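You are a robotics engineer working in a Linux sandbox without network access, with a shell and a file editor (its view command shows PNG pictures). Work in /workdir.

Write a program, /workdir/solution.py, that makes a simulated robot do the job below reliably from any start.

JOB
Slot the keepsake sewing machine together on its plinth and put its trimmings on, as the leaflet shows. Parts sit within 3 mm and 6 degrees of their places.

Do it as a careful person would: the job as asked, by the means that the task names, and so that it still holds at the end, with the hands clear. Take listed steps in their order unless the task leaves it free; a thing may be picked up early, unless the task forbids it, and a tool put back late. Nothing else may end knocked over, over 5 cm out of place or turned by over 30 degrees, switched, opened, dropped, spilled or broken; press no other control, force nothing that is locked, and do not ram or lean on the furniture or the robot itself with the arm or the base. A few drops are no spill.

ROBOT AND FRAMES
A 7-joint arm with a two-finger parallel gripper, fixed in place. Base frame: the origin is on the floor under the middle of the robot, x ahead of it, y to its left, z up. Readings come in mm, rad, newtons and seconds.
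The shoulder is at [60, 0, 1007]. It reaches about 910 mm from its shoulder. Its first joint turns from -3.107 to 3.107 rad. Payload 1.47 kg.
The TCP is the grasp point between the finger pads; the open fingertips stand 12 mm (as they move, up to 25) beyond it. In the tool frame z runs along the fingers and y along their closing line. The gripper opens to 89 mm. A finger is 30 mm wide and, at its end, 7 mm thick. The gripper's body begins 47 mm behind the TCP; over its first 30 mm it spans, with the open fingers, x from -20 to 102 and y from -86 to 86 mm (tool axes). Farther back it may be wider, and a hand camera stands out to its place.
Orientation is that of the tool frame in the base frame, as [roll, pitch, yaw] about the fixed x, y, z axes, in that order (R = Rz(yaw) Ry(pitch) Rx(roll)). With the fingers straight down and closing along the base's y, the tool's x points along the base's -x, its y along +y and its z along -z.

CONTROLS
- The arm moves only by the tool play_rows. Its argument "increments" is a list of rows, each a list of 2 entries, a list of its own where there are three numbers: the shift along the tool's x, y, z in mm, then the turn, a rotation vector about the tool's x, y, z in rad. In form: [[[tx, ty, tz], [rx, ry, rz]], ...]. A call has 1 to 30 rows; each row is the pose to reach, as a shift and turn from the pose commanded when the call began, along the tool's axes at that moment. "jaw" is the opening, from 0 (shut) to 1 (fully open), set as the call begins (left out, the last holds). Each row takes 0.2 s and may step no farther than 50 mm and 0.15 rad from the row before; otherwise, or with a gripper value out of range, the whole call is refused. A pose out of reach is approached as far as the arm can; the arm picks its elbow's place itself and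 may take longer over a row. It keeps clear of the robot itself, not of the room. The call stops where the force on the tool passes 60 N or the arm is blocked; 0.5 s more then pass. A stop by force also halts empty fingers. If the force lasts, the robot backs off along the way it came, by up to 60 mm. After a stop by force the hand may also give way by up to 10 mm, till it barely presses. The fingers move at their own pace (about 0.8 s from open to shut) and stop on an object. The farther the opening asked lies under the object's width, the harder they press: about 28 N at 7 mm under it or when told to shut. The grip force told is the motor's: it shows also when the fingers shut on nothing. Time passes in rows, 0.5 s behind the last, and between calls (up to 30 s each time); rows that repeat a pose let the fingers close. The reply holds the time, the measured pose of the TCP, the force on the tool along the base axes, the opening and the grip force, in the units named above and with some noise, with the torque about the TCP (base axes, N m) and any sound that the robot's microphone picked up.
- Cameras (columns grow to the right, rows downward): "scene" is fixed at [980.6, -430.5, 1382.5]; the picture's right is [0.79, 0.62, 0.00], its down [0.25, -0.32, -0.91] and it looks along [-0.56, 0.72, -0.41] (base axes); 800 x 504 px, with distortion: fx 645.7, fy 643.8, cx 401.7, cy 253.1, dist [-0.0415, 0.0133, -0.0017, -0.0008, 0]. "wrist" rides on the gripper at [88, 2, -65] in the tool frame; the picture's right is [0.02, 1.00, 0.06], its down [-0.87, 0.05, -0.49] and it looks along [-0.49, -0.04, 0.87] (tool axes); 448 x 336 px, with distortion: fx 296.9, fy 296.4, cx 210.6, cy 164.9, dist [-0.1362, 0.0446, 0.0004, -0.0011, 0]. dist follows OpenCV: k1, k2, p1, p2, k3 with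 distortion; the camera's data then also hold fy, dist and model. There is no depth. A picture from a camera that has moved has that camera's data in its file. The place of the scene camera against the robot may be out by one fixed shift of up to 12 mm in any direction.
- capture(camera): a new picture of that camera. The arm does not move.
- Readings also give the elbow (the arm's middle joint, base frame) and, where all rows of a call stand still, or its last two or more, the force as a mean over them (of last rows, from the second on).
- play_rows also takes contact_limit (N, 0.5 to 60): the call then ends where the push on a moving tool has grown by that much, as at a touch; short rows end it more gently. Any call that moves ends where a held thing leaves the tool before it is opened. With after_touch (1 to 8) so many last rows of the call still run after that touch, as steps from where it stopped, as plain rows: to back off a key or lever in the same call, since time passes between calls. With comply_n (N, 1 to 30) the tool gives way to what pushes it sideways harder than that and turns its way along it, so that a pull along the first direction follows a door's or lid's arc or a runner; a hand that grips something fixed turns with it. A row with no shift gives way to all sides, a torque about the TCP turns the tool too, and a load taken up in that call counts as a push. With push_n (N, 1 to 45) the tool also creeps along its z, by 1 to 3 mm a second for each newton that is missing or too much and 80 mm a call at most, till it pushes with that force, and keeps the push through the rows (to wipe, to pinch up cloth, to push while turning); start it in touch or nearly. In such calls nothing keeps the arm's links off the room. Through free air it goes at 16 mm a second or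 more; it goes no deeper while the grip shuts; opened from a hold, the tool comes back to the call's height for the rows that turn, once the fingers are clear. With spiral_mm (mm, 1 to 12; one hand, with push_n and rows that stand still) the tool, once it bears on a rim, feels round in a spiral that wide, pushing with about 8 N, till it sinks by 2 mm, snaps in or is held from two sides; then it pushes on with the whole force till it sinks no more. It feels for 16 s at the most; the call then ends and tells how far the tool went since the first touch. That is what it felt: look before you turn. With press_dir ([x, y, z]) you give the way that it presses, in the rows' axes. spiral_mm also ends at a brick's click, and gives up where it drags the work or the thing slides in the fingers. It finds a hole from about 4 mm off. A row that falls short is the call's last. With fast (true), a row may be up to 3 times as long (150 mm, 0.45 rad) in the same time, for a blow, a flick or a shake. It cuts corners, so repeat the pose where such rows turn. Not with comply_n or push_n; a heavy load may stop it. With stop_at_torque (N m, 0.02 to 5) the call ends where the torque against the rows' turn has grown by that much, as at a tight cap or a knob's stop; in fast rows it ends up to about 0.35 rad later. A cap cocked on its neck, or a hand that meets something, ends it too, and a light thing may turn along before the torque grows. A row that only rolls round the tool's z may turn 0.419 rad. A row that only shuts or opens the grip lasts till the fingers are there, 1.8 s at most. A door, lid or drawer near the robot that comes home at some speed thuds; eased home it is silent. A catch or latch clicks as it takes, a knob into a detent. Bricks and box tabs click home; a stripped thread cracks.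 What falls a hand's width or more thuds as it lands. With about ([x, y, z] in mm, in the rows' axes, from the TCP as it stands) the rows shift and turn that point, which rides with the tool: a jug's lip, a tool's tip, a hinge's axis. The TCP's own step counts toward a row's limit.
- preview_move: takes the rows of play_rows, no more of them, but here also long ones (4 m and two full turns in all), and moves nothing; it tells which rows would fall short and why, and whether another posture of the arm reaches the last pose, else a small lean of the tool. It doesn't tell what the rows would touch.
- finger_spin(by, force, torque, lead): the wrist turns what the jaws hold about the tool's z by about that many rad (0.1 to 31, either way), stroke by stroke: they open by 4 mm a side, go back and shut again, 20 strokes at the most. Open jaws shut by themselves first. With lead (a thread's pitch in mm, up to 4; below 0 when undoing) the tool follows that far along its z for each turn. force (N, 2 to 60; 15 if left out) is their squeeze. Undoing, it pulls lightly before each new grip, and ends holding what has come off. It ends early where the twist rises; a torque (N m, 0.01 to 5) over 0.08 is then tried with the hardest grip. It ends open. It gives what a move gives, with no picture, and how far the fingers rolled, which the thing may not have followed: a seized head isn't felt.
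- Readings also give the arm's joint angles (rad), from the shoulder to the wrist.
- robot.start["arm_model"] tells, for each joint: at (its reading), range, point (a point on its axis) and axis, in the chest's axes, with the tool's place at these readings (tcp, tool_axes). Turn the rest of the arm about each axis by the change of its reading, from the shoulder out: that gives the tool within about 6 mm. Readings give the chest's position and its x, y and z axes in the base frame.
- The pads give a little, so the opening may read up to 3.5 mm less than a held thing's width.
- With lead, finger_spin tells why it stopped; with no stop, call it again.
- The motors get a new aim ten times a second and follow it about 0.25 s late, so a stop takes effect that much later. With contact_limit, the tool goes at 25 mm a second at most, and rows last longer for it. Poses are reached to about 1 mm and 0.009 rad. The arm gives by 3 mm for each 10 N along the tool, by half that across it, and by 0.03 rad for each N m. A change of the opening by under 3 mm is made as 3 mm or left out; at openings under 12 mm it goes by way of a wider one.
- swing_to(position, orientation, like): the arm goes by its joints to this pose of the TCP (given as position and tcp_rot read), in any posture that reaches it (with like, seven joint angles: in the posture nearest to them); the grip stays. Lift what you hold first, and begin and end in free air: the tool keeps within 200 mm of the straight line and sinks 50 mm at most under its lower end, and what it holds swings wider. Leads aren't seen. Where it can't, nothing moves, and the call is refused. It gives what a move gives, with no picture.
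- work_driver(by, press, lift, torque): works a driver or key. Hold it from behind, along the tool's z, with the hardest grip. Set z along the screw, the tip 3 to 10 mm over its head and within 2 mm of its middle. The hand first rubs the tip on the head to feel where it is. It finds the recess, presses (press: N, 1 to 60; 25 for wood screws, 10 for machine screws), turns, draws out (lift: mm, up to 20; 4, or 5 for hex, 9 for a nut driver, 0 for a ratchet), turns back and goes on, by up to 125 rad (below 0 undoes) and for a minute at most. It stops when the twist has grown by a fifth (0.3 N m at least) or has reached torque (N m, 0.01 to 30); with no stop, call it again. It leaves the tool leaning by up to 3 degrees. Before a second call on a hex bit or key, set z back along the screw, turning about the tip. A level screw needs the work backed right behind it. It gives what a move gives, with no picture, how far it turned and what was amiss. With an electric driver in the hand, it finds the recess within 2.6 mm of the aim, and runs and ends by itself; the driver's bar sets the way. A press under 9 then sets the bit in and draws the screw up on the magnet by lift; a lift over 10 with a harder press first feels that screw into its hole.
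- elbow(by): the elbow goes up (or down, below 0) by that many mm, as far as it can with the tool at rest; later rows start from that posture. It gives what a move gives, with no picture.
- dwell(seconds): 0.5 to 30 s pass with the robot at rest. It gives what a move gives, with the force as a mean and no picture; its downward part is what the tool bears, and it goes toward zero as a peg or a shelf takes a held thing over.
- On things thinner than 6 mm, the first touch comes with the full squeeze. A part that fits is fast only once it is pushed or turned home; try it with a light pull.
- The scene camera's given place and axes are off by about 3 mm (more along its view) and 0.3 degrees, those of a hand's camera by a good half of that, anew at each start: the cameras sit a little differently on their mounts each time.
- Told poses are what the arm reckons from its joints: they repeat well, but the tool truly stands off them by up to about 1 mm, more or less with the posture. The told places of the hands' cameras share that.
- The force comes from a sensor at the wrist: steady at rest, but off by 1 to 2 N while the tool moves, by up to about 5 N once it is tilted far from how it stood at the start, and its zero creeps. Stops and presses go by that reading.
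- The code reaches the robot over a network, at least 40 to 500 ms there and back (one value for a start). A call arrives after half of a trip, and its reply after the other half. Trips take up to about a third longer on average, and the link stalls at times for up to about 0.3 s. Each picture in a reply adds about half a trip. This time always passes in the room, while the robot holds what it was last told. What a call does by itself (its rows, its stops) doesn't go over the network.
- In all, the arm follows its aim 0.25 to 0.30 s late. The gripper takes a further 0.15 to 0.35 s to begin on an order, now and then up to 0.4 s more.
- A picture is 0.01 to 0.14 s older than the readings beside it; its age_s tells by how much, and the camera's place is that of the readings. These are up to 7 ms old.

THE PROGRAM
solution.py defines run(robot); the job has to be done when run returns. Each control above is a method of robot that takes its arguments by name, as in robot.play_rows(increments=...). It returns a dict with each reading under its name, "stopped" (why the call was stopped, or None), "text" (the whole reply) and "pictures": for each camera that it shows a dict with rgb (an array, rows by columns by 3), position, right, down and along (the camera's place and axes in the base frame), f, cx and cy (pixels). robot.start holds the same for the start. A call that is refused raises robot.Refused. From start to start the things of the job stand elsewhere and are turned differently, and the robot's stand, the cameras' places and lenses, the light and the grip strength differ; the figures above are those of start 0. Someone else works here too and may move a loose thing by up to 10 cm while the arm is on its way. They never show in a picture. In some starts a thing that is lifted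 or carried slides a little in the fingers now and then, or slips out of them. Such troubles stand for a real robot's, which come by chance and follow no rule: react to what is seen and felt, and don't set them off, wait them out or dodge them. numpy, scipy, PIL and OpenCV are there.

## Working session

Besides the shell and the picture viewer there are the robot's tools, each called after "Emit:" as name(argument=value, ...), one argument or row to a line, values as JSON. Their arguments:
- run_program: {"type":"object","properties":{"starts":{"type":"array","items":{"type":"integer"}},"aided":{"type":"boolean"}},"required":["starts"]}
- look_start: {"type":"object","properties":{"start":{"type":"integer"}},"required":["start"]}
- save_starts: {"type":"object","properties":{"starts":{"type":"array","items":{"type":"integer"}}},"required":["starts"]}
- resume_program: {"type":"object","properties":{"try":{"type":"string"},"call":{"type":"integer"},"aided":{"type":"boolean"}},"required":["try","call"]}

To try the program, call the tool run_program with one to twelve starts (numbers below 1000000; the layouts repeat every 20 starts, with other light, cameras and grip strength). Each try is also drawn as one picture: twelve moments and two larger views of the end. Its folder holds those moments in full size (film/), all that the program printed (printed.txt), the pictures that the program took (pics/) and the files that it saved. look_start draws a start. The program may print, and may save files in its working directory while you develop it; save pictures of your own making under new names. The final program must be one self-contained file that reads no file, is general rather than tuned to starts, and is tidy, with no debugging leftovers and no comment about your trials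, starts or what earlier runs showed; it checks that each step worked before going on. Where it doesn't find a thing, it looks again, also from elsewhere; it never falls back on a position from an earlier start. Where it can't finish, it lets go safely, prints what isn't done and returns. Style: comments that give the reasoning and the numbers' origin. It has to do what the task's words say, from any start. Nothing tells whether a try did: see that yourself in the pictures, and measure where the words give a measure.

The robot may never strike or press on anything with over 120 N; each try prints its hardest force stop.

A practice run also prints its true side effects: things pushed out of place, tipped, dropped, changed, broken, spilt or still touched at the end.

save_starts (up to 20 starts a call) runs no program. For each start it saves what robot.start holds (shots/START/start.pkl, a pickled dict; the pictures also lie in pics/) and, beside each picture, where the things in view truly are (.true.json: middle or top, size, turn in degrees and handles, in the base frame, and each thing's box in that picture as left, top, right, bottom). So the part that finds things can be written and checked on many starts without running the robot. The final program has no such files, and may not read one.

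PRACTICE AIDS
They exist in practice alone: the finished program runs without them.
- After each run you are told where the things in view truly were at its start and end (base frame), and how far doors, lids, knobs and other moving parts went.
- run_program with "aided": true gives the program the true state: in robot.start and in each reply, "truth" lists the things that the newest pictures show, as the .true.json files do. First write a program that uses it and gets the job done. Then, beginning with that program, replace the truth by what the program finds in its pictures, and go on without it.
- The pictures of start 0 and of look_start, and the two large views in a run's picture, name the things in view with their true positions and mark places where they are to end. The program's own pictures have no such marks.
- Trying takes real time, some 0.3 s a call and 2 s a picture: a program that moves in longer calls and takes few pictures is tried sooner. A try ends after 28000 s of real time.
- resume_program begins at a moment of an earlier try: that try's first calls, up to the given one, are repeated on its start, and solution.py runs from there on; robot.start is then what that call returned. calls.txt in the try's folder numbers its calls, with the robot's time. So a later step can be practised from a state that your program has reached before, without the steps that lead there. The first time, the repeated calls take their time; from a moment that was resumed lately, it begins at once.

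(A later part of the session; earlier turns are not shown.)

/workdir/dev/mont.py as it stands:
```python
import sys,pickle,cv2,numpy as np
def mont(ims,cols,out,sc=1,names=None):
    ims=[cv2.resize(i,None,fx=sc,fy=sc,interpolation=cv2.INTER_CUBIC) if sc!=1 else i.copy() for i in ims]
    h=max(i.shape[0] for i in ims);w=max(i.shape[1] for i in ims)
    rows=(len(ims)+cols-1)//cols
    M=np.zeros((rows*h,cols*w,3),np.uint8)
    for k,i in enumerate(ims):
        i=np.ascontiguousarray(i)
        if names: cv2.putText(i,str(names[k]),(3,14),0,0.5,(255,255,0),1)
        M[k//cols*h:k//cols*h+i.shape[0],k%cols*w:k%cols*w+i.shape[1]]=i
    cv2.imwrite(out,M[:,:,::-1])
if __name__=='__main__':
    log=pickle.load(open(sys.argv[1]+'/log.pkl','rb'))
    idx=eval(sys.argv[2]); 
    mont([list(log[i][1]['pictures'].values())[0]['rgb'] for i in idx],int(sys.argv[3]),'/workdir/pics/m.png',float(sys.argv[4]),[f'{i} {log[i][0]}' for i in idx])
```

```bash
cd /workdir; cat src/30_arm.py; cat src/40_bench.py | head -150
```

```text
# ------------------------------------------------------------ the arm and hand

WIDEST = 89.0

# The hand as traced in the cameras' pictures: its body in the tool frame, a finger from the middle of its pad's tip.
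PALM = [Slab(outline((-20, -47), (-38, -150), (-38, -300), (38, -300), (38, -150), (30, -47)), 100, ON_EDGE),
        Slab(rectangle(-57, -30, -120, -80), 32, ON_EDGE)]
FINGER = [Slab(outline((-15, -38), (15, -38), (15, 0, 3), (-15, 0, 3)), 7, upright(y=3.7) @ ON_EDGE, "black"),
          Slab(rectangle(-10, 10, -38, -9), 6, upright(y=10) @ ON_EDGE)]


class Setback(Exception):
    """A step did not work out; the text says how."""


class OutOfReach(Setback):
    """The arm did not get where it was sent."""


def fingertip(gap):
    """How far the tips stand beyond the TCP: they swing on 55 mm links, from 12 (open) to 25."""
    return 12 + np.sqrt(55 ** 2 - (gap / 2 - 9) ** 2) - 42


@lru_cache(maxsize=None)
def fingers(gap):
    half, tip = gap / 2, fingertip(gap)
    knuckle = np.array([52 + 0.78 * half, -41 - 0.55 * half])
    links = outline((half + 1, tip - 38), (min(half + 1, 15), -47), (45, -85), knuckle - (0, 9), knuckle, (half + 17, tip - 38))
    one = [solid.moved(upright(0, half, tip)) for solid in FINGER] + [Slab(links, 30, ACROSS)]
    return one + [solid.moved(HALF_TURN) for solid in one]


class Arm:
    """The robot's moves, its reach and the shape of its hand."""

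    def __init__(self, robot):
        self.robot, self.state = robot, robot.start
        model, chest = robot.start["arm_model"], np.array(robot.start["chest position"])
        self.points, self.axes, self.zeros = chest + model["point"], np.array(model["axis"]), model["at"]
        self.tool = pose(chest + model["tcp"], Rotation.from_matrix(np.array(model["tool_axes"]).T).as_rotvec())
        self.shoulder, elbow, wrist = self.points[[1, 3, 5]]
        self.span, self.wrist = norm(elbow - self.shoulder) + norm(wrist - elbow), apply(inv(self.tool), wrist)
        self.home = self.pose
        self.mount = inv(self.pose) @ camera_pose(robot.start["pictures"]["wrist"])
        camera = apply(self.mount, (0, 0, -15))[::2]
        self.bracket = [Slab(rectangle(-15, 15, -15, 15), 30, self.mount @ upright(z=-15)),
                        Slab(outline((35, -116), (35, -128), camera - (0, 6), camera + (0, 6)), 14, ON_EDGE)]

    @property
    def pose(self):
        return pose(self.state["position"], Rotation.from_euler("xyz", self.state["tcp_rot"]).as_rotvec())

    @property
    def gap(self):
        return self.state["finger_gap"]

    @lru_cache(maxsize=None)
    def hand(self, gap):
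        """The hand in the tool frame, at an opening in whole mm."""
        return Body("hand", PALM + self.bracket + fingers(gap), np.eye(4))

    @lru_cache(maxsize=None)
    def skin(self, gap):
        return np.vstack([apply(solid.place, solid.skin(7 if solid in PALM else 4)) for solid in self.hand(gap).solids])

    def slack(self, target):
        """How much farther the arm could stretch at this pose."""
        shoulder = apply(inv(target), self.shoulder)
        return self.span - np.hypot(norm(shoulder[:2]) - norm(self.wrist[:2]), shoulder[2] - self.wrist[2])

    def within_reach(self, target, rise):
        """The pose, drawn towards the robot till it can be reached, also `rise` higher."""
        inward = pose(-apply(upright(yaw=self.bearing(target[:3, 3])), (2, 0, 0)))
        for _ in range(150):
            if min(self.slack(target), self.slack(raised(target, rise))) > 8:
                break
            target = inward @ target
        return target

    def joints_for(self, target):
        """Joint angles that reach the pose with the elbow on top, or None."""
        if self.slack(target) < 4:
            return None
        bearing = self.bearing(target[:3, 3])
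        angles = np.array([bearing, 0.3, 0, 1.8, 0, 1.0, wrap(bearing - yaw_of(target))])
        for _ in range(30):
            moved, lines = np.eye(4), []
            for point, axis, change in zip(self.points, self.axes, angles - self.zeros):
                lines.append((apply(moved, point), moved[:3, :3] @ axis))
                moved = moved @ about(point, axis * change)
            reached = moved @ self.tool
            error = np.r_[target[:3, 3] - reached[:3, 3], 300 * turn_of(target @ inv(reached))]
            if norm(error) < 1:
                angles[6] = wrap(angles[6])
                return angles
            jacobian = np.array([np.r_[np.cross(axis, reached[:3, 3] - point), 300 * axis] for point, axis in lines]).T
            jacobian[:, 2] = 0
            step = np.linalg.solve(jacobian.T @ jacobian + 100 * np.eye(7), jacobian.T @ error)
            angles += step * min(1, 0.4 / np.abs(step).max())
        return None

    def strain(self, target):
        """0 for an easy pose; grows near the last joint's stops, the robot's column, a stretched arm and a twisted wrist."""
        angles = self.joints_for(target)
        if angles is None:
            return np.inf
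        nearest = self.radius(apply(target, [self.mount[:3, 3], self.wrist * UP])).min()
        excess = np.array([abs(angles[6]) - 2.8, 280 - nearest, 15 - self.slack(target), abs(angles[4]) - 1.6])
        return float(np.maximum(excess, 0) @ (4, 0.04, 0.3, 3))

    def bearing(self, point):
        return np.arctan2(point[1] - self.shoulder[1], point[0] - self.shoulder[0])

    def radius(self, points):
        return norm((points - self.shoulder)[..., :2], axis=-1)

    def winding(self, target):
        """The turn about the vertical that leads to the target without running the last joint into its stop."""
        turn = wrap(yaw_of(target) - yaw_of(self.pose))
        angles = self.joints_for(target)
        if angles is None:
            return turn
        expected = self.state["joint angles"][6] + self.bearing(target[:3, 3]) - self.bearing(self.pose[:3, 3]) - turn
        expected += wrap(angles[6] - expected)
        # The joint ends at 3.05, and a swing of the elbow adds a little.
        return turn if abs(expected) < 3.17 else turn + expected - angles[6]

    @staticmethod
    def course(start, target, step, turn=None, turn_step=0.12):
        """Evenly spaced poses that end at the target."""
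        if turn is None:
            turn = wrap(yaw_of(target) - yaw_of(start))
        rest = turn_of(inv(upright(yaw=turn) @ start) @ target)
        shift = target[:3, 3] - start[:3, 3]
        count = int(max(norm(shift) / step, (abs(turn) + norm(rest)) / turn_step)) + 1
        poses = []
        for share in np.arange(1, count + 1) / count:
            poses.append(upright(yaw=turn * share) @ start @ pose(turn=rest * share))
            poses[-1][:3, 3] = start[:3, 3] + shift * share
        return poses

    def play(self, poses, **options):
        """Go through the poses; returns why the robot stopped, or None.

        Rows are reckoned from the measured pose, so each move takes out the lag that the last one left.
        """
        for first in range(0, len(poses), 24):       # 24 rows turn by less than half a turn
            steps = [inv(self.pose) @ place for place in poses[first:first + 24]]
            try:
                self.state = self.robot.play_rows(increments=[[step[:3, 3].tolist(), turn_of(step).tolist()] for step in steps], **options)
            except self.robot.Refused as refusal:       # the last call fell short of where this one begins
                raise OutOfReach("the arm fell short") from refusal
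            if self.state["stopped"]:
                return self.state["stopped"]
        return None

    def go(self, stations, step):
        """Move through free air by way of the stations, `step` mm a row."""
        fine = [place for start, end in zip([self.pose, *stations], stations) for place in self.course(start, end, step / 8, None, 0.02)]
        rows = [self.pose]
        for place, following in zip(fine, fine[1:]):
            ahead = inv(rows[-1]) @ following
            if norm(ahead[:3, 3]) > step or norm(turn_of(ahead)) > 0.125:
                rows.append(place)
        if stopped := self.play(rows[1:] + fine[-1:]):
            raise Setback(stopped)
        if norm(self.pose[:3, 3] - stations[-1][:3, 3]) > 6:
            raise OutOfReach("the arm fell short")

    def feel(self, target, way, force):
        """Come slowly at the target along a line till the push has grown by `force`; returns how far short the hand ends."""
        start = pose(way * (way @ (self.pose - target)[:3, 3])) @ target
        stopped = self.play(self.course(start, target, 2.5), contact_limit=force)
        if stopped and "force" not in stopped:
            raise Setback(stopped)
        short = (self.pose - target)[:3, 3]
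        if not stopped and norm(short) > 1.2:       # the arm is left sprung; later rows would carry that on
            self.play([pose(short) @ self.pose])
        return norm(short)

    def settle(self):
        """The arm creeps on by a millimetre after a move, which a picture's age would turn into an error."""
        self.state = self.robot.dwell(seconds=0.5)

    def lift_elbow(self, in_free_air):
        """The arm lets its elbow wander sideways as the hand turns, till the first joint runs out."""
        if abs(self.state["joint angles"][2]) > 0.6 and self.state["joint angles"][1] > 0.15:
            self.state = self.robot.elbow(by=200)
        # With the upper arm upright the elbow can go no higher; then only a move by the joints unwinds it.
        if abs(self.state["joint angles"][2]) > 1 and in_free_air and (angles := self.joints_for(self.pose)) is not None:
            with suppress(self.robot.Refused):
                self.state = self.robot.swing_to(position=self.state["position"], orientation=self.state["tcp_rot"], like=angles.tolist())

    def set_gap(self, gap):
        self.play([self.pose], jaw=float(np.clip(gap / WIDEST, 0, 1)))

# ---------------------------------------------- the table and what stands on it

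TABLE_HEIGHT = 740.0      # an ordinary table; only the first search begins there
FOUND = 0.22              # support of a true match; bare table or another thing gives under 0.15
SURE = 0.4                # support at which no better match is looked for
HEADROOM = 14.0           # kept over everything on the way
SHOVE = 115.0             # someone may move a thing by up to 10 cm
LEFTMOST = 1.75           # bearing beyond which the arm meets the robot's own post
DECK_OVER = np.pi - 0.66  # upside down, the deck rests on one edge and its pins: atan(18 / 23) short of half a turn


def lying(part):
    """The tilts in which a part comes to rest on a flat top."""
    if part.round:
        return [pose(turn=(0, angle, 0)) for angle in (0, np.pi / 2, np.pi)]
    angle = np.pi / 2 if part.kind.slots else DECK_OVER
    return [pose(turn=(way * angle, 0, 0)) for way in (0, 1, -1)]


def leaning(part):
    """Tilts in steps of about 0.35 rad, for a part that leans on something."""
    return [pose(turn=(0, tilt, 0)) @ upright(yaw=spin) for tilt in np.linspace(0, np.pi, 11)
            for spin in np.linspace(0, 2 * np.pi / len(part.kind.twins), 1 + int(18 * np.sin(tilt) / len(part.kind.twins)), endpoint=False)]


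class Bench:
    """Knows where things are, keeps that up to date, and moves the hand about over them."""

    def __init__(self, robot):
        self.robot, self.arm = robot, Arm(robot)
        self.cameras = {name: Camera(picture, name == "wrist") for name, picture in robot.start["pictures"].items()}
        self.level = TABLE_HEIGHT
        self.plinth = Body("plinth", PLINTH, scale=0.96, colour="wood")
        self.stand, self.rest = Body("parts stand", STAND, colour="teal"), Body("rest", REST, colour="grey")
        self.leaflet = self.bare = None
        self.parts = [Part(*step) for step in STEPS]
        self.machine = [self.plinth]          # and the parts that sit in their places

    def things(self, *but):
        return [thing for thing in [self.plinth, self.stand, self.rest, self.leaflet, *self.parts]
                if thing and thing.pose is not None and thing not in but]

    def view(self, name, picture):
        return View(self.cameras[name], picture, self.arm.hand(round(self.arm.gap)).at(self.arm.pose))

    def look(self, name="wrist"):
        if name == "wrist":
            self.arm.settle()
        return self.view(name, self.robot.capture(camera=name)["pictures"][name])

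    # ......................................................... getting about

    def terrain(self, *but):
        """A function that tells how far points must rise to keep their headroom, also sideways."""
        heights = np.full((800, 800), self.level, np.float32)

        def cells(points):
            return tuple((points[:, :2] / CELL + 400.5).astype(int).clip(0, 799).T)

        for thing in self.things(*but):
            skin = thing.skin()
            np.maximum.at(heights, cells(skin), skin[:, 2])
        heights = cv2.dilate(heights, cv2.getStructuringElement(cv2.MORPH_ELLIPSE, (9, 9))) + HEADROOM
        return lambda points: (heights[cells(points)] - points[:, 2]).max()

    def travel(self, target, load=None):
        """Take the hand, and the part in it, to the target or as low over it as is free all round.

        The way follows the terrain, so that a part is never carried higher than need be.
        """
        arm, start = self.arm, self.arm.pose
        points = arm.skin(round(arm.gap))
        if load:
            points = np.vstack([points, apply(inv(start), load.skin())])
        rise = self.terrain(load)
        course = [start] + [arm.within_reach(place, 40) for place in arm.course(start, target, 10, arm.winding(target), 0.06)]
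        needed = np.array([place[2, 3] + rise(apply(place, points)) for place in course])
        lowest = min(start[2, 3], target[2, 3]) if load else [place[2, 3] for place in course]
        needed = np.maximum(ndimage.maximum_filter1d(needed, 3), lowest)
        needed[[0, -1]] = np.maximum(needed[[0, -1]], (start[2, 3], target[2, 3]))
        needed = np.minimum(np.maximum.accumulate(needed), np.maximum.accumulate(needed[::-1])[::-1])
        arm.go([raised(place, height - place[2, 3]) for place, height in zip(course, needed)], 20 if load else 35)
        arm.lift_elbow(not load and rise(apply(arm.pose, points)) < -70)

    def viewpoint(self, point, heading, distance, lean=0.0):
        """The hand's pose that sets its camera on the point, from `heading` off the arm's bearing."""
        hand = hand_pose((0, 0, 0), self.arm.bearing(point) + heading, lean)
        hand[:3, 3] = point - apply(hand @ self.arm.mount, (0, -0.1 * distance, distance))      # above the fingers in the picture
        return hand

    def look_from(self, place):
        with suppress(OutOfReach):       # a picture from nearby will do
            self.travel(place)
        return self.look()

    def look_round(self, thing, count, distance=200):
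        """Pictures of a thing from the free sides on which least of it is hidden."""
        skin, rise, options = thing.skin(6), self.terrain(), []
        for heading, lean in itertools.product(np.linspace(-2.5, 2.5, 11), (0.15, -0.3)):
            hand = self.viewpoint(thing.middle, heading, distance, lean)
            hand = hand @ pose(-self.arm.mount[:3, 2] * max(0, 1.3 * rise(apply(hand, self.arm.skin(round(self.arm.gap))))))
            eye = (hand @ self.arm.mount)[:3, 3]
            hidden = np.any([other.hides(skin, eye, 0) for other in self.things(thing)], axis=0).mean()
            options.append((3 * hidden + self.arm.strain(hand) + norm(eye - thing.middle) / 150, hand, unit(eye - thing.middle)))
        views = []
        for _ in range(count):
            _, hand, side = min(options, key=lambda option: option[0] + 0.15 * abs(self.arm.winding(option[1])))
            views.append(self.look_from(hand))
            options = [(cost + 3 * max(0, 0.7 - norm(other - side)), place, other) for cost, place, other in options]
        return views

    def sweep(self, bearing, turns, heading):
        """Pictures from high up, along an arc through the middle of the arm's reach."""
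        points = [apply(upright(*self.arm.shoulder[:2], self.level, min(bearing + turn, LEFTMOST)), (530, 0, 0)) for turn in turns]
        return [self.look_from(self.viewpoint(point, heading, 400)) for point in points]

    # ......................................................... the first look

    def survey(self):
        """Find everything, and measure the kit's scale, the table's height and the cameras' errors."""
        plinth, wrist, scene = self.plinth, self.cameras["wrist"], self.cameras["scene"]
        unsure = (8, 8, 8, 0.003, 0.003, 0.1)
        first = [self.view(*picture) for picture in self.robot.start["pictures"].items()]
        spots = blobs(plinth, first, [], self.arm.shoulder, 800, [self.level + BOARD], 3)
        for spot in spots:
            bearing = self.arm.bearing(spot)
            views = self.sweep(bearing, (0.65, 0.25, -0.15, -0.55), 2.0)
            found, share = search(plinth, views, [], blobs(plinth, views, [], spot, 400, [self.level + BOARD], 2), ONE_WAY, unsure)
            if share > 1.5 * FOUND:
                break
        else:
            raise Setback("the plinth is nowhere to be seen")
        plinth.pose, self.level = found.pose, found.lowest
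        self.find_leaflet(views)
        # Seen from all sides, the plinth shows up the camera's error.  At 260 mm the fingers clear the stand's plates.
        close = [self.viewpoint(plinth.middle, heading, 260, lean) for heading, lean in ((2.2, 0), (0.8, -0.4), (-0.8, -0.4), (-2.2, 0))]
        views += [self.look_from(raised(hand, max(0, self.level + 150 - hand[2, 3]))) for hand in close]
        views += self.sweep(bearing, (-0.35, 0.45), -2.0)
        for reach in (10, 4):
            refine([plinth], views, [], unsure, 0.03, {wrist: (2, 2, 3, 0.004, 0.004, 0.004)}, reach)
        plinth.pose = upright(*plinth.pose[:3, 3], yaw_of(plinth.pose))
        self.level = plinth.lowest
        self.find_leaflet(views)
        for thing in [self.stand, self.rest, *self.parts]:
            thing.scale = plinth.scale
        self.find_stand(views)
        self.find_standing([*self.parts, self.rest], views)
        # The sides are alike.  The nearer one goes first, since the hand may have to lean over its slot for the other.
        sides = [part for part in self.things() if part.solids is SIDE]
        for side, place in zip(sides, sorted((side.pose for side in sides), key=lambda place: self.arm.radius(place[:3, 3]))):
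```

```bash
cd /workdir; cat src/40_bench.py | tail -n +151; cat dev/harness.py dev/lib.py dev/surv1.py
```

```text
            side.pose = place
        points = grid((*plinth.middle[:2], self.level), 400)
        self.bare = points, ndimage.binary_fill_holes(overhead(views, "table", points)[0].max(axis=0) > 0.7)

        overview = self.look("scene")
        shifts = np.array(list(itertools.product(np.arange(-20, 21, 2), np.arange(-20, 21, 2), [0]))) @ overview.pose[:3, :3].T
        scene.fix = pose((plinth.middle - best_shift(plinth, [overview], shifts, 4)[1].middle) @ overview.pose[:3, :3])
        refine(self.things(self.leaflet, self.rest), [overview], [], FIXED, 0, {scene: (5, 5, 10, 0.006, 0.006, 0.006)})

    def find_leaflet(self, views):
        self.leaflet = find_leaflet(views, self.level, self.plinth.middle, self.arm.bearing(self.plinth.middle))

    def find_stand(self, views):
        """The teal sides give the grey stand away, and tell its back."""
        stand, others = self.stand, self.things()
        spots = blobs(stand, views, others, self.plinth.middle, 500, [self.level + 60], 2)
        found, share = search(stand, views, others, spots, ONE_WAY, FLAT, self.level, 85)
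        if share > FOUND:
            teal = min(apply(inv(found.pose), spots), key=norm)
            stand.pose = self.rested(found) @ TWO_WAYS[int(teal[1] < 0)]

    def free_slots(self, part):
        places = [self.stand.frame(*slot) @ way for slot in part.kind.slots for way in TWO_WAYS if self.stand.pose is not None]
        return [place for place in places if all(norm(other.pose[:3, 3] - place[:3, 3]) > 20 for other in self.things(part))]

    def find_standing(self, things, views):
        """Find plates in the stand's slots and small things upright on the table; the deck may also lie on the rest."""
        for thing in things:
            others = self.things()
            if thing is not self.rest and thing.kind.slots:
                found, share = best_fit([thing.at(place) for place in self.free_slots(thing)], views, others, FLAT)
            else:
                spots = blobs(thing, views, others, self.plinth.middle, 450, [self.level + 15], 10)
                tilts = [np.eye(4), ON_EDGE] if thing is self.rest else ONE_WAY
                found, share = search(thing, views, others, spots, tilts, *((FREE,) if thing.solids is DECK else (FLAT, self.level)))
            if share > FOUND:
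                thing.pose = self.rested(found)

    # ......................................................... keeping track

    def rested(self, thing):
        """The thing's pose, laid true where it all but lies flat on the table or a board."""
        axis = np.abs(thing.pose[2, :3]).argmax()
        turn = np.cross(thing.pose[:3, axis] * np.sign(thing.pose[2, axis]), UP)
        if norm(turn) > (0.15 if thing.round else 0.05):
            return thing.pose
        flat = thing.at(about(thing.middle, turn) @ thing.pose)
        gap = min((level - flat.lowest for level in (self.level, self.plinth.pose[2, 3])), key=abs)
        return raised(flat.pose, gap) if abs(gap) < 2.5 else thing.pose

    def track(self, thing, views):
        """Correct a thing's pose from new pictures; False if it is not there."""
        standing = tilt_of(thing.pose) < 0.03
        found, share = best_fit([thing.at(thing.pose)], views, self.things(thing), FLAT if standing else FREE)
        if share > FOUND:
            thing.pose = found.pose if standing else self.rested(found)
        return share > FOUND

    def track_machine(self, views):
        """The plinth is loose and gives way a little at each part; False if it is not there."""
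        twins, others = [body.at(body.pose) for body in self.machine], self.things(*self.machine)
        refine(twins, views, others, (5, 5, 0.3, 0, 0, 0.1), reach=10)
        there = support(twins, views, others) > FOUND
        if there:
            self.move_machine(twins[0].pose)
        return there

    def move_machine(self, place):
        motion = place @ inv(self.plinth.pose)
        for body in self.machine:
            body.pose = motion @ body.pose

    def find_machine(self, views):
        """Look for the plinth and what is on it, as one thing, round where it was."""
        plinth, others = self.plinth, self.things(*self.machine)
        solids = PLINTH + [solid.moved(upright(*part.seat)) for part in self.machine[1:] for solid in part.solids]
        whole = Body("machine", solids, plinth.pose, plinth.scale)
        found, share = search(whole, views, others, [whole.middle], ONE_WAY, FLAT, self.level, SHOVE)
        if share < FOUND:
            raise Setback("the plinth is nowhere to be seen")
        self.move_machine(found.pose)

    def take_stock(self, missing):
        """After a surprise: look over the whole table again for all but the missing part.  Returns the pictures."""
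        stand = self.stand
        self.arm.set_gap(WIDEST)
        views = self.sweep(self.arm.bearing(self.plinth.middle), (-0.45, 0, 0.45), 2.0 * np.sign(-self.arm.state["joint angles"][6]))
        views += self.look_round(self.plinth, 2, 330)
        if not self.track_machine(views):
            self.find_machine(views)
        if stand.pose is None:
            self.find_stand(views)
        elif not self.track(stand, views):
            found, share = search(stand, views, self.things(stand, *self.parts), [stand.middle], ONE_WAY, FLAT, self.level, SHOVE)
            if share > FOUND:
                stand.pose = self.rested(found) @ TWO_WAYS[int(found.pose[:3, 0] @ stand.pose[:3, 0] < 0)]
        loose = [thing for thing in [*self.parts, self.rest] if thing not in (missing, *self.machine)]
        for thing in loose:
            if thing.pose is not None and not self.track(thing, views):
                thing.pose = None
        self.find_standing([thing for thing in loose if thing.pose is None], views)
        return views

    def free_spot(self, part):
        """A bare, roomy place on the table near the part and within easy reach; its y axis points away from the robot."""
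        points, bare = self.bare
        bare = bare.copy()
        for thing in self.things(part):
            for height in (8, 40):
                bare[bare] = thing.distance(points[bare] + height * UP) > 2
        room = ndimage.distance_transform_edt(bare) * CELL
        merit = np.minimum(room, part.radius + 45) - 0.03 * norm(points - part.middle, axis=2) - 0.1 * abs(self.arm.radius(points) - 450)
        spot = points.reshape(-1, 3)[merit.argmax()]
        return Body("table", REST, upright(*spot, self.arm.bearing(spot) - np.pi / 2))

    def identify(self, part, views, centre):
        """The best match for a part that lies anyhow round a place: (the part there, its support)."""
        others, top = self.things(part), self.plinth.pose[2, 3]

        def merit(fit):
            found, share = fit
            if not share:
                return 0
            gaps = [found.lowest - self.level] + [other.distance(found.skin()).min() for other in others]
            return share * (gaps[0] > -4 and min(gaps) < 4)       # it neither floats nor sinks into the table

        spots = blobs(part, views, others, centre, 100, self.level + np.arange(5, 130, 8), 3)
        fits = [best_fit([part.at(place) for place in [self.plinth.frame(*part.seat), *self.free_slots(part)]], views, others, FLAT)]
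        fits += [search(part, views, others, spots, lying(part), FREE, level) for level in (self.level, top)]
        if max(map(merit, fits)) < SURE:
            fits.append(search(part, views, others, spots[:2], leaning(part), FREE))
        best = max(fits, key=merit)
        return best[0], merit(best)

    def hunt(self, part, near, overviews):
        """Look closely for a part where it was last, then wherever the overviews show its colour.  Returns the pictures of it."""
        spots, best = [np.r_[near[:2], self.level + BOARD]], (FOUND, None, None)
        if overviews:
            coloured = blobs(part, overviews, self.things(part), self.plinth.middle, 480, self.level + np.arange(5, 130, 12), 6)
            spots += sorted(coloured, key=lambda spot: norm(spot - near))
        while spots and best[0] < 0.8 * SURE:
            part.pose = pose(spots[0])            # to be kept clear of meanwhile
            views = self.look_round(part, 3, 190 + part.radius)
            found, share = self.identify(part, views, spots[0])
            best = max(best, (share, found, views), key=lambda match: match[0])
            spots = [spot for spot in spots if norm((spot - spots[0])[:2]) > 50]
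        part.pose = best[1] and self.rested(best[1])
        if part.pose is None:
            raise Setback(f"the {part.name} is nowhere to be seen")
        return best[2]

# ===== development harness (not part of the final program) =====
import pickle, time, traceback, types
_f=open('dbg.txt','w'); _log=[]; _truth={}; _t0=time.time(); _run=run; _job=[]; _events=[]
np.set_printoptions(precision=2,suppress=True,linewidth=200)
def dbg(*a): print(*a,file=_f,flush=True)
_KEY={'side':'machine side','yellow spool':'yellow mini','purple spool':'purple mini','rest':'grey rest','leaflet':'keepsake'}
class _Robot:
    def __init__(s,r): s.r=r; s.start=r.start; s.Refused=r.Refused; s.last=r.start; _log.append(('start',r.start))
    def __getattr__(s,n):
        def call(**k):
            rep=getattr(s.r,n)(**k)
            if n=='capture': _log.append(('p%d'%len(_log),{**s.last,**rep}))
            else:
                s.last=rep
                odd=[l for l in rep['text'].split('\n') if l.startswith(('heard','out of reach'))]
                if odd or rep['stopped'] and 'as was asked' not in rep['stopped']: dbg('     !',n,odd,rep['stopped'],'z=%.0f'%rep['position'][2])
            return rep
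        return call
def _err(b,back=1):
    ts=[t for _,r in _log[-back:] for t in r.get('truth',[]) if _KEY.get(b.name,b.name) in t['name']]
    if b.pose is None: return 'NONE'
    if not ts: return '@%s t%.0f'%(b.middle.round(),np.degrees(tilt_of(b.pose)))
    t=min(ts[::-1],key=lambda t:norm(t['centre']-b.middle)); return 'err%s t%.0f/%d'%((b.middle-t['centre']).round(1),np.degrees(tilt_of(b.pose)),t['tilt'])
def _snap(tag,**k):
    b=_job[0].bench
    _events.append(dict(tag=tag,n=len(_log),level=b.level,scale=b.plinth.scale,fix={n:c.fix for n,c in b.cameras.items()},held=_job[0].held,state={k:v for k,v in b.arm.state.items() if k!='pictures'},
        poses=[t.pose for t in [b.plinth,b.stand,b.rest]+b.parts],leaflet=b.leaflet and (b.leaflet.pose,b.leaflet.high[0]*2),built=[b.parts.index(p) for p in b.machine[1:]],**k))
def _wrap(cls,name,after=None):
    old=getattr(cls,name)
    def new(s,*a,**k):
        b=_job[0].bench; t=time.time()
        _snap(name,args=[b.parts.index(x) if isinstance(x,Part) and x in b.parts else [v.n for v in x] if isinstance(x,list) and x and isinstance(x[0],View) else tuple(x) if isinstance(x,Grip) else None for x in a])
        e=len(_events)-1; r=old(s,*a,**k)
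        if after: dbg('  [e%d p%d] %s'%(e,len(_log)-1,name),*after(s,r,*a),*(['(%.0fs)'%(time.time()-t)] if time.time()-t>8 else []))
        return r
    setattr(cls,name,new)
_view=Bench.view
def _v(s,*a): v=_view(s,*a); v.n=len(_log)-1; return v
Bench.view=_v
_sup=[]; _support=support; _best=best_fit; _fits=[]
def support(*a): r=_support(*a); _sup.append(round(float(r),2)); return r
def best_fit(*a,**k): r=_best(*a,**k); _fits.append((r[0],round(float(r[1]),2))); return r
def _rel(a,b): d=b@inv(a); return np.r_[(b-a)[:3,3],np.degrees(turn_of(d))].round(1)
_wrap(Bench,'survey',lambda s,r:['level %.1f scale %.3f'%(s.level,s.plinth.scale),[f[1] for f in _fits]]+['\n      %s %s'%(b.name,_err(b,99)) for b in [s.plinth,s.stand,s.rest]+s.parts])
_wrap(Bench,'track',lambda s,r,t,v:[t.name,r,_fits[-1][1],_err(t,len(v))])
_wrap(Bench,'track_machine',lambda s,r,v:[r,_sup[-1],_rel(_events[-1]['poses'][0],s.plinth.pose)[[0,1,2,5]],_err(s.plinth,len(v))])
_wrap(Bench,'find_machine',lambda s,r,v:[_fits[-1][1],_err(s.plinth,len(v))])
_wrap(Bench,'hunt',lambda s,r,p,v:[p.name,[f[1] for f in _fits[-3:]],_err(p,3)])
_wrap(Planner,'transfer',lambda s,r,t,*a:[s.part.name,'->',t.base.name]+([None] if r is None else ['cost %.1f w%.0f open%d lean %.2f room %.1f'%(r[0].cost,r[0].width,r[0].opening,np.pi-tilt_of(r[1]@r[0].pose),s.room(r[1]@r[0].pose,r[0].opening,s.others))]))
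_wrap(Job,'pick',lambda s,r,p,g:['gap',s.arm.gap])
_wrap(Job,'check_hold',lambda s,r,p,v:['SLID' if _events[-1]['held'] is not s.held else '',[f[1] for f in _fits[-2:]],_rel(_events[-1]['held'],inv(s.arm.pose)@_fits[-1][0].pose)[[0,1,2,4]],_err(p,len(v))])
_wrap(Job,'sits',lambda s,r,p,v:[r,_fits[-1][1],_rel(p.pose,_fits[-1][0].pose),_err(p,len(v))])
_ins=Job.insert; _feel=Arm.feel; _home=[None]
def _insert(s,part,target,place):
    _home[0]=lambda:(target.base.pose@place@inv(s.held))[2,3]
    try: return _ins(s,part,target,place)
    finally: _home[0]=None
Job.insert=_insert
def _f2(s,t,force,**k):
    r=_feel(s,t,force,**k)
    if _home[0] or r>1.2: dbg('     feel',force,'left %.1f'%(s.pose[2,3]-(_home[0]() if _home[0] else t[2,3])),s.state['ft_force'])
    return r
Arm.feel=_f2
_fit=Job.fit
def _fit2(s,p): dbg('==',p.name,'t=%.0f real=%.0f'%(s.arm.state['time_s'],time.time()-_t0),np.round(s.arm.state['joint angles'],1)); return _fit(s,p)
Job.fit=_fit2
def _sb(s,*a): Exception.__init__(s,*a); dbg('  SETBACK',*a)
Setback.__init__=_sb
_init=Job.__init__
def _i(s,r): _job.append(s); _init(s,r)
Job.__init__=_i
def run(robot):
    r=_Robot(robot)
    try:
        _run(r)
        b=_job[0].bench; dbg('END t=%.0f real=%.0f built %d'%(b.arm.state['time_s'],time.time()-_t0,len(b.machine)-1))
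    except Exception: dbg('CRASH',traceback.format_exc()); raise
    finally: pickle.dump(_log,open('log.pkl','wb')); pickle.dump(_events,open('events.pkl','wb'))
"""exec the src files into one namespace for offline work"""
import pickle,glob,sys,time,json,os
sys.path.insert(0,'/workdir/dev')
from mont import mont
for _p in sorted(glob.glob('/workdir/src/*.py')): exec(compile(open(_p).read(),_p,'exec'))
np.set_printoptions(precision=2,suppress=True,linewidth=170)
RUNS=sorted(glob.glob('/workdir/runs/009_*'))+['/workdir/runs/008_start%d'%i for i in (20,24,29)]
def load(r): return pickle.load(open(r+'/log.pkl','rb'))
MODELS={'plinth':PLINTH,'machine side':SIDE,'head plate':HEAD_PLATE,'hand wheel':WHEEL,'heart sign':SIGN,'spool deck':DECK,'yellow mini':KINDS['yellow spool'].solids,'purple mini':KINDS['purple spool'].solids,'pincushion':PINCUSHION,'thimble':THIMBLE,'parts stand':STAND,'grey rest':REST}
def tb(t,name,solids,s,flip=0):
    b=Body(name,solids,None,s); b.pose=upright(*t['centre'],np.radians(t['yaw'])+flip)@pose(-(b.low+b.high)/2*s); b.tilt=t['tilt']; return b
def tscale(rep):
    g=lambda n:[t for t in rep['truth'] if n in t['name']]
    return (g('plinth')[0]['size'][0]+g('plinth')[0]['size'][1]+g('machine side')[0]['size'][0]+g('machine side')[0]['size'][2])/(270+138+99)
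def tbodies(rep,s): return [tb(t,k,m,s) for t in rep['truth'] for k,m in MODELS.items() if k in t['name']]
class FakeRobot:
    def __init__(s,start): s.start=start
def mkviews(log):
    arm=Arm(FakeRobot(log[0][1])); D=dict(log)
    cams={'wrist':Camera(D['over1']['pictures']['wrist'],True),'scene':Camera(log[0][1]['pictures']['scene'],False)}
    cache={}
    def V(n):
        if n not in cache:
            rep=D[n]; arm.state=rep; k=list(rep['pictures'])[0]
            v=View(cams[k],rep['pictures'][k],arm.hand(round(arm.gap)).at(arm.pose)); v.rgb=rep['pictures'][k]['rgb']; v.rep=rep; v.name=n; cache[n]=v
        return cache[n]
    return arm,cams,V
def draw(view,bodies,others=(),z=2,crop=None):
    im=cv2.resize(view.rgb,None,fx=z,fy=z,interpolation=cv2.INTER_CUBIC)
    m=Matches(view,bodies,others,2); g,w=m.misses(m.points,.9)
    for p,ww in zip(m.pixels,w):
        cv2.circle(im,tuple(np.rint(((p+.5)*z-.5)*16).astype(int).tolist()),16,(int(255*(1-ww)),int(255*ww),0) if ww<.5 else (0,255,0),-1,cv2.LINE_AA,4)
    if crop:
        c=(view.project(bodies[0].middle)*z); im=cv2.getRectSubPix(im,(crop,crop),tuple(np.rint(c).tolist()))
    return im
def rel(a,b): d=inv(a)@b; return np.r_[d[:3,3],np.degrees(turn_of(d))]
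KEY={'plinth':'wood','machine side':'teal','head plate':'pink','hand wheel':'gold','heart sign':'red','spool deck':'cream','yellow mini':'yellow','purple mini':'purple','pincushion':'plush','thimble':'silver','parts stand':'grey','grey rest':'grey'}
def restore(r,e):
    """job as it was before event e of a harness run; V(n) gives view n"""
    r='/workdir/runs/'+r; log=load(r); ev=pickle.load(open(r+'/events.pkl','rb'))[e]
    job=Job(FakeRobot(log[0][1])); b=job.bench; b.level=ev['level']; job.held=ev['held']
    for t,p in zip([b.plinth,b.stand,b.rest]+b.parts,ev['poses']): t.pose=p; t.scale=ev['scale']
    for n,f in ev['fix'].items(): b.cameras[n].fix=f
    if ev['leaflet']: b.leaflet=Body('leaflet',[Slab(LEAFLET_PROFILE,ev['leaflet'][1],ACROSS)],ev['leaflet'][0])
    b.machine+=[b.parts[i] for i in ev['built']]; b.arm.state=ev['state']
    def V(n):
        rep=log[n][1]; old=b.arm.state; b.arm.state=rep; k=list(rep['pictures'])[0]
        v=b.view(k,rep['pictures'][k]); v.rgb=rep['pictures'][k]['rgb']; v.rep=rep; b.arm.state=old; return v
    return job,b,V,ev,log
def show(ims,cols=3):
    h=max(i.shape[0] for i in ims); w=max(i.shape[1] for i in ims); ims=[cv2.copyMakeBorder(i,0,h-i.shape[0],0,w-i.shape[1],0) for i in ims]
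    ims+=[ims[0]*0]*(-len(ims)%cols); cv2.imwrite('/workdir/pics/m.png',np.vstack([np.hstack(ims[k:k+cols]) for k in range(0,len(ims),cols)])[...,::-1])
import lib
from lib import *
# replay the survey on logged pictures
_bf=best_fit; fits=[]
def bf(*a,**k): r=_bf(*a,**k); fits.append(round(float(r[1]),2)); return r
lib.best_fit=bf
for r in (sorted(glob.glob('/workdir/runs/010_*')))[int(sys.argv[1])::2]:
    log=load(r); b=Bench(FakeRobot(log[0][1])); it=iter(log[1:]); t=time.time(); fits.clear()
    def look(name='wrist'):
        n,rep=next(it); b.arm.state=rep; return b.view(name,rep['pictures'][name])
    b.look=look; b.arm.go=lambda *a:None; b.arm.lift_elbow=lambda *a:None
    b.survey(); T=[t for _,rep in log for t in rep['truth']]
    K={'side':'machine side','yellow spool':'yellow mini','purple spool':'purple mini'}
    print(r[-2:],fits,'%.0fs'%(time.time()-t),rel(np.eye(4),b.cameras['scene'].fix))
    print('  ',[(x.name[:4],None if x.pose is None else round(float(min(norm(t['centre']-x.middle) for t in T if K.get(x.name,x.name) in t['name'])),1)) for x in [b.plinth,b.stand,b.rest]+b.parts])
    job=Job(b.robot); job.bench=b; job.arm=b.arm
    for p in b.parts:
        t=time.time(); P=Planner(b,p); pl=P.transfer(job.targets(p)[0])
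        if pl:
            g=pl[0]; sc,goal=P.best_place([b.plinth.pose@x for x in job.targets(p)[0].poses],g,p.entry,-np.inf,0)
        print('    ',p.name,pl and 'sc %.1f %.1f '%(sc,P.rate(pl[1],g,12,-9))+'cost %.1f w%.0f open%d lean %.2f room %.1f %.1f'%(g.cost,g.width,g.opening,np.pi-tilt_of(pl[1]@g.pose),P.room(pl[1]@g.pose,g.opening),P.room(goal@g.pose,g.opening)),'%.0fs'%(time.time()-t),flush=True)
        p.pose=b.plinth.frame(*p.seat)
```

```bash
cd /workdir; cat src/50_job.py
```

```text
# ------------------------------------------------------------- choosing a grip

# Where on the pads a pinch may lie: across them, back from their tip, and what that costs in mm of
# clearance.  A flat part on the table is only reached by the tip or, leaning, by a corner.
CONTACTS = [(0, 7, 0), (0, 4, 0.6), (9, 6, 0.6), (-9, 6, 0.6), (11, 4, 2.5), (-11, 4, 2.5), (0, 1.4, 4), (13, 1.7, 5), (-13, 1.7, 5)]
MOST_LEAN = 1.2               # beyond this the hand's body meets the table
BACK_OFF = upright(z=-40)     # the straight run along the fingers before a grip and after letting go

Grip = namedtuple("Grip", "cost pose width opening")      # pose: the closed hand's, in the part's frame
Target = namedtuple("Target", "base poses entry")         # poses of the part, in the frame of the base


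def lean_of(hand):
    return np.pi - tilt_of(hand)


def grips_of(part, *ends):
    """The ways to hold a part without leaning too far at either end of its way (each a list of poses), cheapest first."""
    grips, ups = [], [np.array(places)[:, 2, :3] for places in ends]
    for rank, (x, z, way, width) in enumerate(part.kind.pinches):
        width *= part.scale
        for flip, angle in itertools.product((0,) if part.round else (0, np.pi), np.arange(-19, 21) * np.pi / 20):
            hand = pose(part.scale * np.array([x, 0, z])) @ way @ hand_pose((0, 0, 0), flip, angle)
            lean = max(np.arccos(min(1, (-up @ hand[:3, 2]).max())) for up in ups)
            for (across, back, cost), (play, tight) in itertools.product(CONTACTS, ((10, 0), (6, 0.5))):
                opening = max(13, round(width + play))       # under 12 mm the jaws go by way of a wider opening
                if lean < MOST_LEAN and opening < WIDEST:
                    grips.append(Grip(0.7 * rank + cost + tight + 2 * lean, hand @ upright(-across, 0, back - fingertip(width)), width, opening))
    return sorted(grips, key=lambda grip: grip.cost)


class Planner:
    """Rates hand poses among the things as they stand now, in mm of clearance less penalties."""

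    def __init__(self, bench, part):
        self.arm, self.level, self.part, self.others = bench.arm, bench.level, part, bench.things(part)

    def room(self, hand, gap):
        """Clearance up to 4 mm; away from the fingertips, where the model is rougher, more is asked for."""
        skin = self.arm.skin(gap)
        points, doubt = apply(hand, skin), np.clip((fingertip(gap) - skin[:, 2]) / 30, 1, 2.5)
        room = min(4, ((points[:, 2] - self.level) / doubt).min())
        for thing in self.others:
            if room > 0 and (near := thing.surrounds(points, 10)).any():
                room = min(room, (thing.distance(points[near]) / doubt[near]).min())
        return room

    def rate(self, place, grip, entry, to_beat):
        """How good the grip is with the part at that place; -inf if it is impossible or no better than `to_beat`."""
        hand, closed = place @ grip.pose, round(grip.width)
        if lean_of(hand) > MOST_LEAN or self.arm.slack(hand) < 0:
            return -np.inf
        score = 4
        for step, gap in [(hand, closed)] + [(hand @ upright(z=-back), grip.opening) for back in (0, 20, 40)] + [
                (raised(hand, entry + 8), closed), (raised(hand, 60), closed), (raised(hand @ BACK_OFF, 40), grip.opening)]:
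            score = min(score, self.room(step, gap))
            if score <= max(0, to_beat):
                return -np.inf
        skin, eye = self.part.at(place).skin(6), (hand @ BACK_OFF @ self.arm.mount)[:3, 3]
        hidden = np.any([thing.hides(skin, eye, -0.3) for thing in self.others], axis=0).mean()
        return score - 2 * max(0, hidden - 0.3) - max(self.arm.strain(hand), self.arm.strain(raised(hand @ BACK_OFF, 30)))

    def best_place(self, places, grip, entry, to_beat, heading):
        """The best of the places for this grip, with a liking for a hand that leans least and stays near `heading`."""
        best, hands = (-np.inf, None), [place @ grip.pose for place in places]
        leans = np.array([lean_of(hand) for hand in hands])
        costs = 2 * (leans - leans.min()) + [0.15 * abs(wrap(yaw_of(hand) - heading)) for hand in hands]
        for i in np.argsort(costs):
            score = self.rate(places[i], grip, entry, max(to_beat, best[0]) + costs[i]) - costs[i]
            if score > best[0]:
                best = (score, places[i])
        return best

    def transfer(self, target):
        """The grip that suits best both where the part lies and at the target: (grip, the part's pose for it), or None."""
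        part, alone = self.part, self.part.at(np.eye(4))
        if part.round and 0.1 < tilt_of(part.pose) < 3:          # count its spin from where its x axis is level
            part.pose = part.pose @ upright(yaw=np.arctan2(-part.pose[2, 0], part.pose[2, 1]))
        sources = [part.pose @ twin for twin in part.kind.twins]
        goals = [target.base.pose @ place for place in target.poses]
        best, plan = -np.inf, None
        for grip in grips_of(part, sources, goals):
            if 3.7 - grip.cost < best:
                break
            if alone.distance(apply(grip.pose, self.arm.skin(grip.opening))).min() < 1.5:
                continue
            here, source = self.best_place(sources, grip, 12, best + grip.cost, yaw_of(self.arm.pose))
            if source is not None:
                there, _ = self.best_place(goals, grip, target.entry, best + grip.cost, yaw_of(source @ grip.pose))
                if min(here, there) - grip.cost > best:
                    best, plan = min(here, there) - grip.cost, (grip, source)
        return plan


# --------------------------------------------------------------------- the job

# The lead-ins catch a part from about a millimetre off, so tries this far apart leave no gap.
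PECKS = [(0, 0)] + [radius * np.array([np.cos(angle), np.sin(angle)]) for radius, count in ((1.1, 8), (2.3, 12))
                    for angle in 5 * np.arange(count) * 2 * np.pi / count]


class Job:
    def __init__(self, robot):
        self.bench = Bench(robot)
        self.arm = self.bench.arm
        self.held = None          # pose of the part in the hand, in the tool frame

    def targets(self, part):
        """The part's seat, then stopovers from which it can be taken anew, the handiest first."""
        bench, plinth = self.bench, self.bench.plinth
        targets = [Target(plinth, [inv(plinth.pose) @ plinth.frame(*part.seat) @ twin for twin in part.kind.twins], part.entry)]
        if slots := bench.free_slots(part):
            targets.append(Target(bench.stand, [inv(bench.stand.pose) @ place for place in slots], 12))
        # Set down on its edge, a plate drops flat; another part drops onto its foot from a small tilt.
        # What is left lying points its top at the robot, the side to which the hand leans most easily.
        tilts = (np.pi / 2, 1.0, 0.3) if part.kind.slots else (0, 0.5, np.pi / 2, np.pi) if part.round else (0, 0.5, 0.8, 1.1, DECK_OVER)
        spot = bench.free_spot(part)
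        for tilt in tilts:
            yaws = np.linspace(-0.6, 0.6, 5) if part.kind.slots or tilt > 1.2 else np.linspace(-3, 3, 13)
            tilted = [part.at(upright(yaw=yaw) @ pose(turn=(tilt, 0, 0)) @ way) for yaw in yaws for way in TWO_WAYS]
            targets.append(Target(spot, [pose(-np.r_[twin.middle[:2], twin.lowest]) @ twin.pose for twin in tilted], 0))
        return targets

    def pick(self, part, grip):
        arm, bench = self.arm, self.bench
        # One picture from beside the part, since a plate is edge on from above, and one from just over it.
        ready = part.pose @ grip.pose @ BACK_OFF
        views = [bench.look_from(ready @ upright(0, 50 * np.sign(ready[:3, 1] @ (arm.shoulder - ready[:3, 3])), -30))]
        arm.set_gap(grip.opening)
        bench.travel(ready)
        arm.go([ready], 15)
        views.append(bench.look())
        seen = views[1].sees(part.skin(6), bench.things(part)).mean() > 0.5
        if not bench.track(part, views) or seen and support([part], views[1:], bench.things(part)) < FOUND / 2:
            raise Setback(f"the {part.name} is not where it was")
        hand = part.pose @ grip.pose
        # Heights are seen to about 1 mm, so fingers that are to graze the table feel for it.
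        grazing = apply(hand, arm.skin(round(grip.width)))[:, 2].min() < part.lowest + 1.2
        above = raised(hand, 2.5 * grazing)
        arm.go([above @ upright(z=-28)], 8)
        if arm.feel(above, hand[:3, 2], 5) > 2.5:
            raise Setback(f"the fingers met something beside the {part.name}")
        if grazing:
            arm.feel(raised(hand, -5), UP, 3)
        arm.set_gap(0)
        # The pads give, so the opening may read up to 3.5 mm short.
        if not max(2, grip.width - 4) < arm.gap < grip.width + 2.5:
            raise Setback(f"the fingers missed the {part.name}")
        # Closing squares the part to the pads and centres it between them.
        held = inv(arm.pose) @ part.pose
        self.held = about((0, 0, 18), np.cross((held @ grip.pose)[:3, 1], (0, 1, 0))) @ held
        self.held[1, 3] -= apply(self.held @ grip.pose, (0, 0, 18))[1]
        arm.go([raised(arm.pose, 16)], 5)

    def check_hold(self, part, views):
        """See whether the part has slid or turned between the pads, and how far."""
        hand, others = self.arm.pose, self.bench.things(part)
        part.pose, axes = hand @ self.held, hand[:3, :3]
        if self.arm.gap < 1.5:
            raise Setback(f"the {part.name} has slipped out")
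        _, share = best_fit([part.at(part.pose)], views, others, (0.05, 0.05, 0.05, 0, 0.001, 0), axes=axes, reach=3)
        shifts = np.array(list(itertools.product(np.arange(-14, 15, 2), [0], np.arange(-8, 25, 2)))) @ axes.T
        turned = [part.at(hand @ about((0, 0, 15), (0, angle, 0)) @ self.held) for angle in np.arange(-0.3, 0.31, 0.05)]
        guesses = sorted((best_shift(twin, views, shifts, 2) for twin in turned), key=lambda guess: -guess[0])
        slid, better = best_fit([part.at(part.pose)] + [guess for _, guess in guesses[:4]], views, others, (2, 0.05, 2, 0, 0.03, 0), axes=axes)
        if better > max(FOUND, 1.15 * share + 0.03):
            part.pose, self.held = slid.pose, inv(hand) @ slid.pose

    def take_aim(self, part, base):
        """Look at the part in the hand, and at the machine or stand under it."""
        bench = self.bench
        views = [bench.look(), bench.look("scene")]
        self.check_hold(part, views)
        if base is bench.plinth and not bench.track_machine(views[:1]):
            bench.find_machine(views)
        elif base is bench.stand:
            bench.track(base, views[:1])

    def bring(self, part, grip, target):
        """Carry the part to just over the target; returns the pose that it is to have there in the base's frame, or None."""
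        arm, base = self.arm, target.base
        for _ in range(3):
            part.pose = arm.pose @ self.held
            goals = [base.pose @ place for place in target.poses]
            _, goal = Planner(self.bench, part).best_place(goals, grip, target.entry, -np.inf, yaw_of(arm.pose))
            if goal is None:
                break
            place = inv(base.pose) @ goal
            self.bench.travel(raised(goal, target.entry + 25) @ inv(self.held), part)
            self.take_aim(part, base)
            if norm((base.pose @ place - goal)[:3, 3]) < 6:
                return place
        return None

    def press(self, home):
        """Push for as long as the part sinks; returns how far above `home` the hand ends."""
        height = np.inf
        while True:
            self.arm.feel(raised(home, -4), UP, 10)       # the arm gives by 3 mm under 10 N
            before, height = height, self.arm.pose[2, 3] - home[2, 3]
            if height < 1.2 or height > before - 0.4:
                return height

    def insert(self, part, target, place):
        """Lower the part by feel; where it bears too early, try again a little aside.  True once it is down."""
        arm, heights = self.arm, []

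        def home(aside):
            hand = target.base.pose @ place @ inv(self.held)
            return pose(apply(upright(yaw=yaw_of(hand)), (*aside, 0))) @ hand

        for aside in PECKS:
            # The last move before the picture goes down, as the next will: that takes up the joints' play.
            arm.go([raised(home(aside), target.entry + lift) for lift in (12, 7)], 5)
            self.take_aim(part, target.base)
            arm.go([raised(home(aside), target.entry + 4)], 3)
            height = self.press(home(aside))
            # A part that slid by too little to be seen is home where two tries end alike, far below its rim.
            alike = any(abs(height - other) < 0.5 for other in heights) and height < min(5, target.entry - 3)
            if height < 2 or alike or not target.entry:
                return True
            heights.append(height)
            arm.go([raised(arm.pose, max(5, target.entry + 5 - height))], 4)
        return False

    def let_go(self, opening):
        self.held = None
        self.arm.set_gap(opening)
        with suppress(OutOfReach):
            self.arm.go([self.arm.pose @ BACK_OFF], 8)

    def withdraw(self):
        """After a setback: set down what is still in the hand, and get the hand clear."""
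        arm = self.arm
        with suppress(Setback):
            if self.held is not None and arm.gap > 1.5 and "left the tool" not in arm.state["text"]:
                arm.feel(raised(arm.pose, self.bench.level - arm.pose[2, 3]), UP, 4)
        with suppress(Setback):
            self.let_go(max(14, arm.gap + 6))
            arm.go([arm.within_reach(raised(arm.pose, max(0, self.bench.level + 180 - arm.pose[2, 3])), 0)], 25)

    def sits(self, part, views):
        """Whether the pictures show the part in its place, well within the 3 mm and 6 degrees that are allowed."""
        bench = self.bench
        bench.track_machine(views)
        seated = part.at(bench.plinth.frame(*part.seat))
        found, share = best_fit([part.at(raised(seated.pose, height)) for height in (0, 4, 8)], views, bench.things(part),
                                (0.1, 0.1, 1, 0.003, 0.003, 0.003))
        there = share > FOUND and norm(found.middle - seated.middle) < 2.2 and tilt_of(found.pose) < 0.07
        if there:
            part.pose = seated.pose
        return there

    def move_part(self, part):
        """One go at a part: to its seat if a grip allows, else to a stopover.  True if it then sits."""
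        bench, planner, targets = self.bench, Planner(self.bench, part), self.targets(part)
        while not (plan := planner.transfer(targets[0])):
            targets.pop(0)
            if not targets:
                raise Setback(f"no grip reaches the {part.name}")
        grip, part.pose = plan
        self.pick(part, grip)
        for target in targets:
            place = self.bring(part, grip, target)
            if place is not None and self.insert(part, target, place):
                break
        else:
            raise Setback(f"there is no place to put the {part.name} down")
        part.pose = target.base.pose @ place
        self.let_go(grip.opening)
        if target.base is not bench.plinth:
            bench.hunt(part, part.middle, [])
            return False
        if self.sits(part, [bench.look()]) or self.sits(part, bench.look_round(part, 2)):
            return True
        raise Setback(f"the {part.name} does not sit right")

    def fit(self, part):
        """Bring a part to its place, looking for it anew after each setback."""
        bench, surprised = self.bench, part.pose is None
        last_seen = bench.plinth.middle
        for _ in range(8):
            try:
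                if surprised:
                    part.pose = None
                    close = bench.hunt(part, last_seen, bench.take_stock(part))
                    surprised = False
                    if norm((part.pose - bench.plinth.frame(*part.seat))[:2, 3]) < 3 and self.sits(part, close):
                        break
                if self.move_part(part):
                    break
            except Setback as setback:
                print(f"Looking again: {setback}.")
                surprised = True
                if part.pose is not None:
                    last_seen = part.middle if self.held is None else part.at(self.arm.pose @ self.held).middle
                self.withdraw()
        else:
            raise Setback(f"the {part.name} could not be put in its place")
        bench.machine.append(part)


def run(robot):
    job = Job(robot)
    bench = job.bench
    try:
        bench.survey()
        for part in bench.parts:
            job.fit(part)
    except Setback as setback:
        missing = [part.name for part in bench.parts if part not in bench.machine]
        print(f"Stopped: {setback}.  Not done: {', '.join(missing)}.")
    with suppress(Setback):
        bench.travel(job.arm.home)
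```

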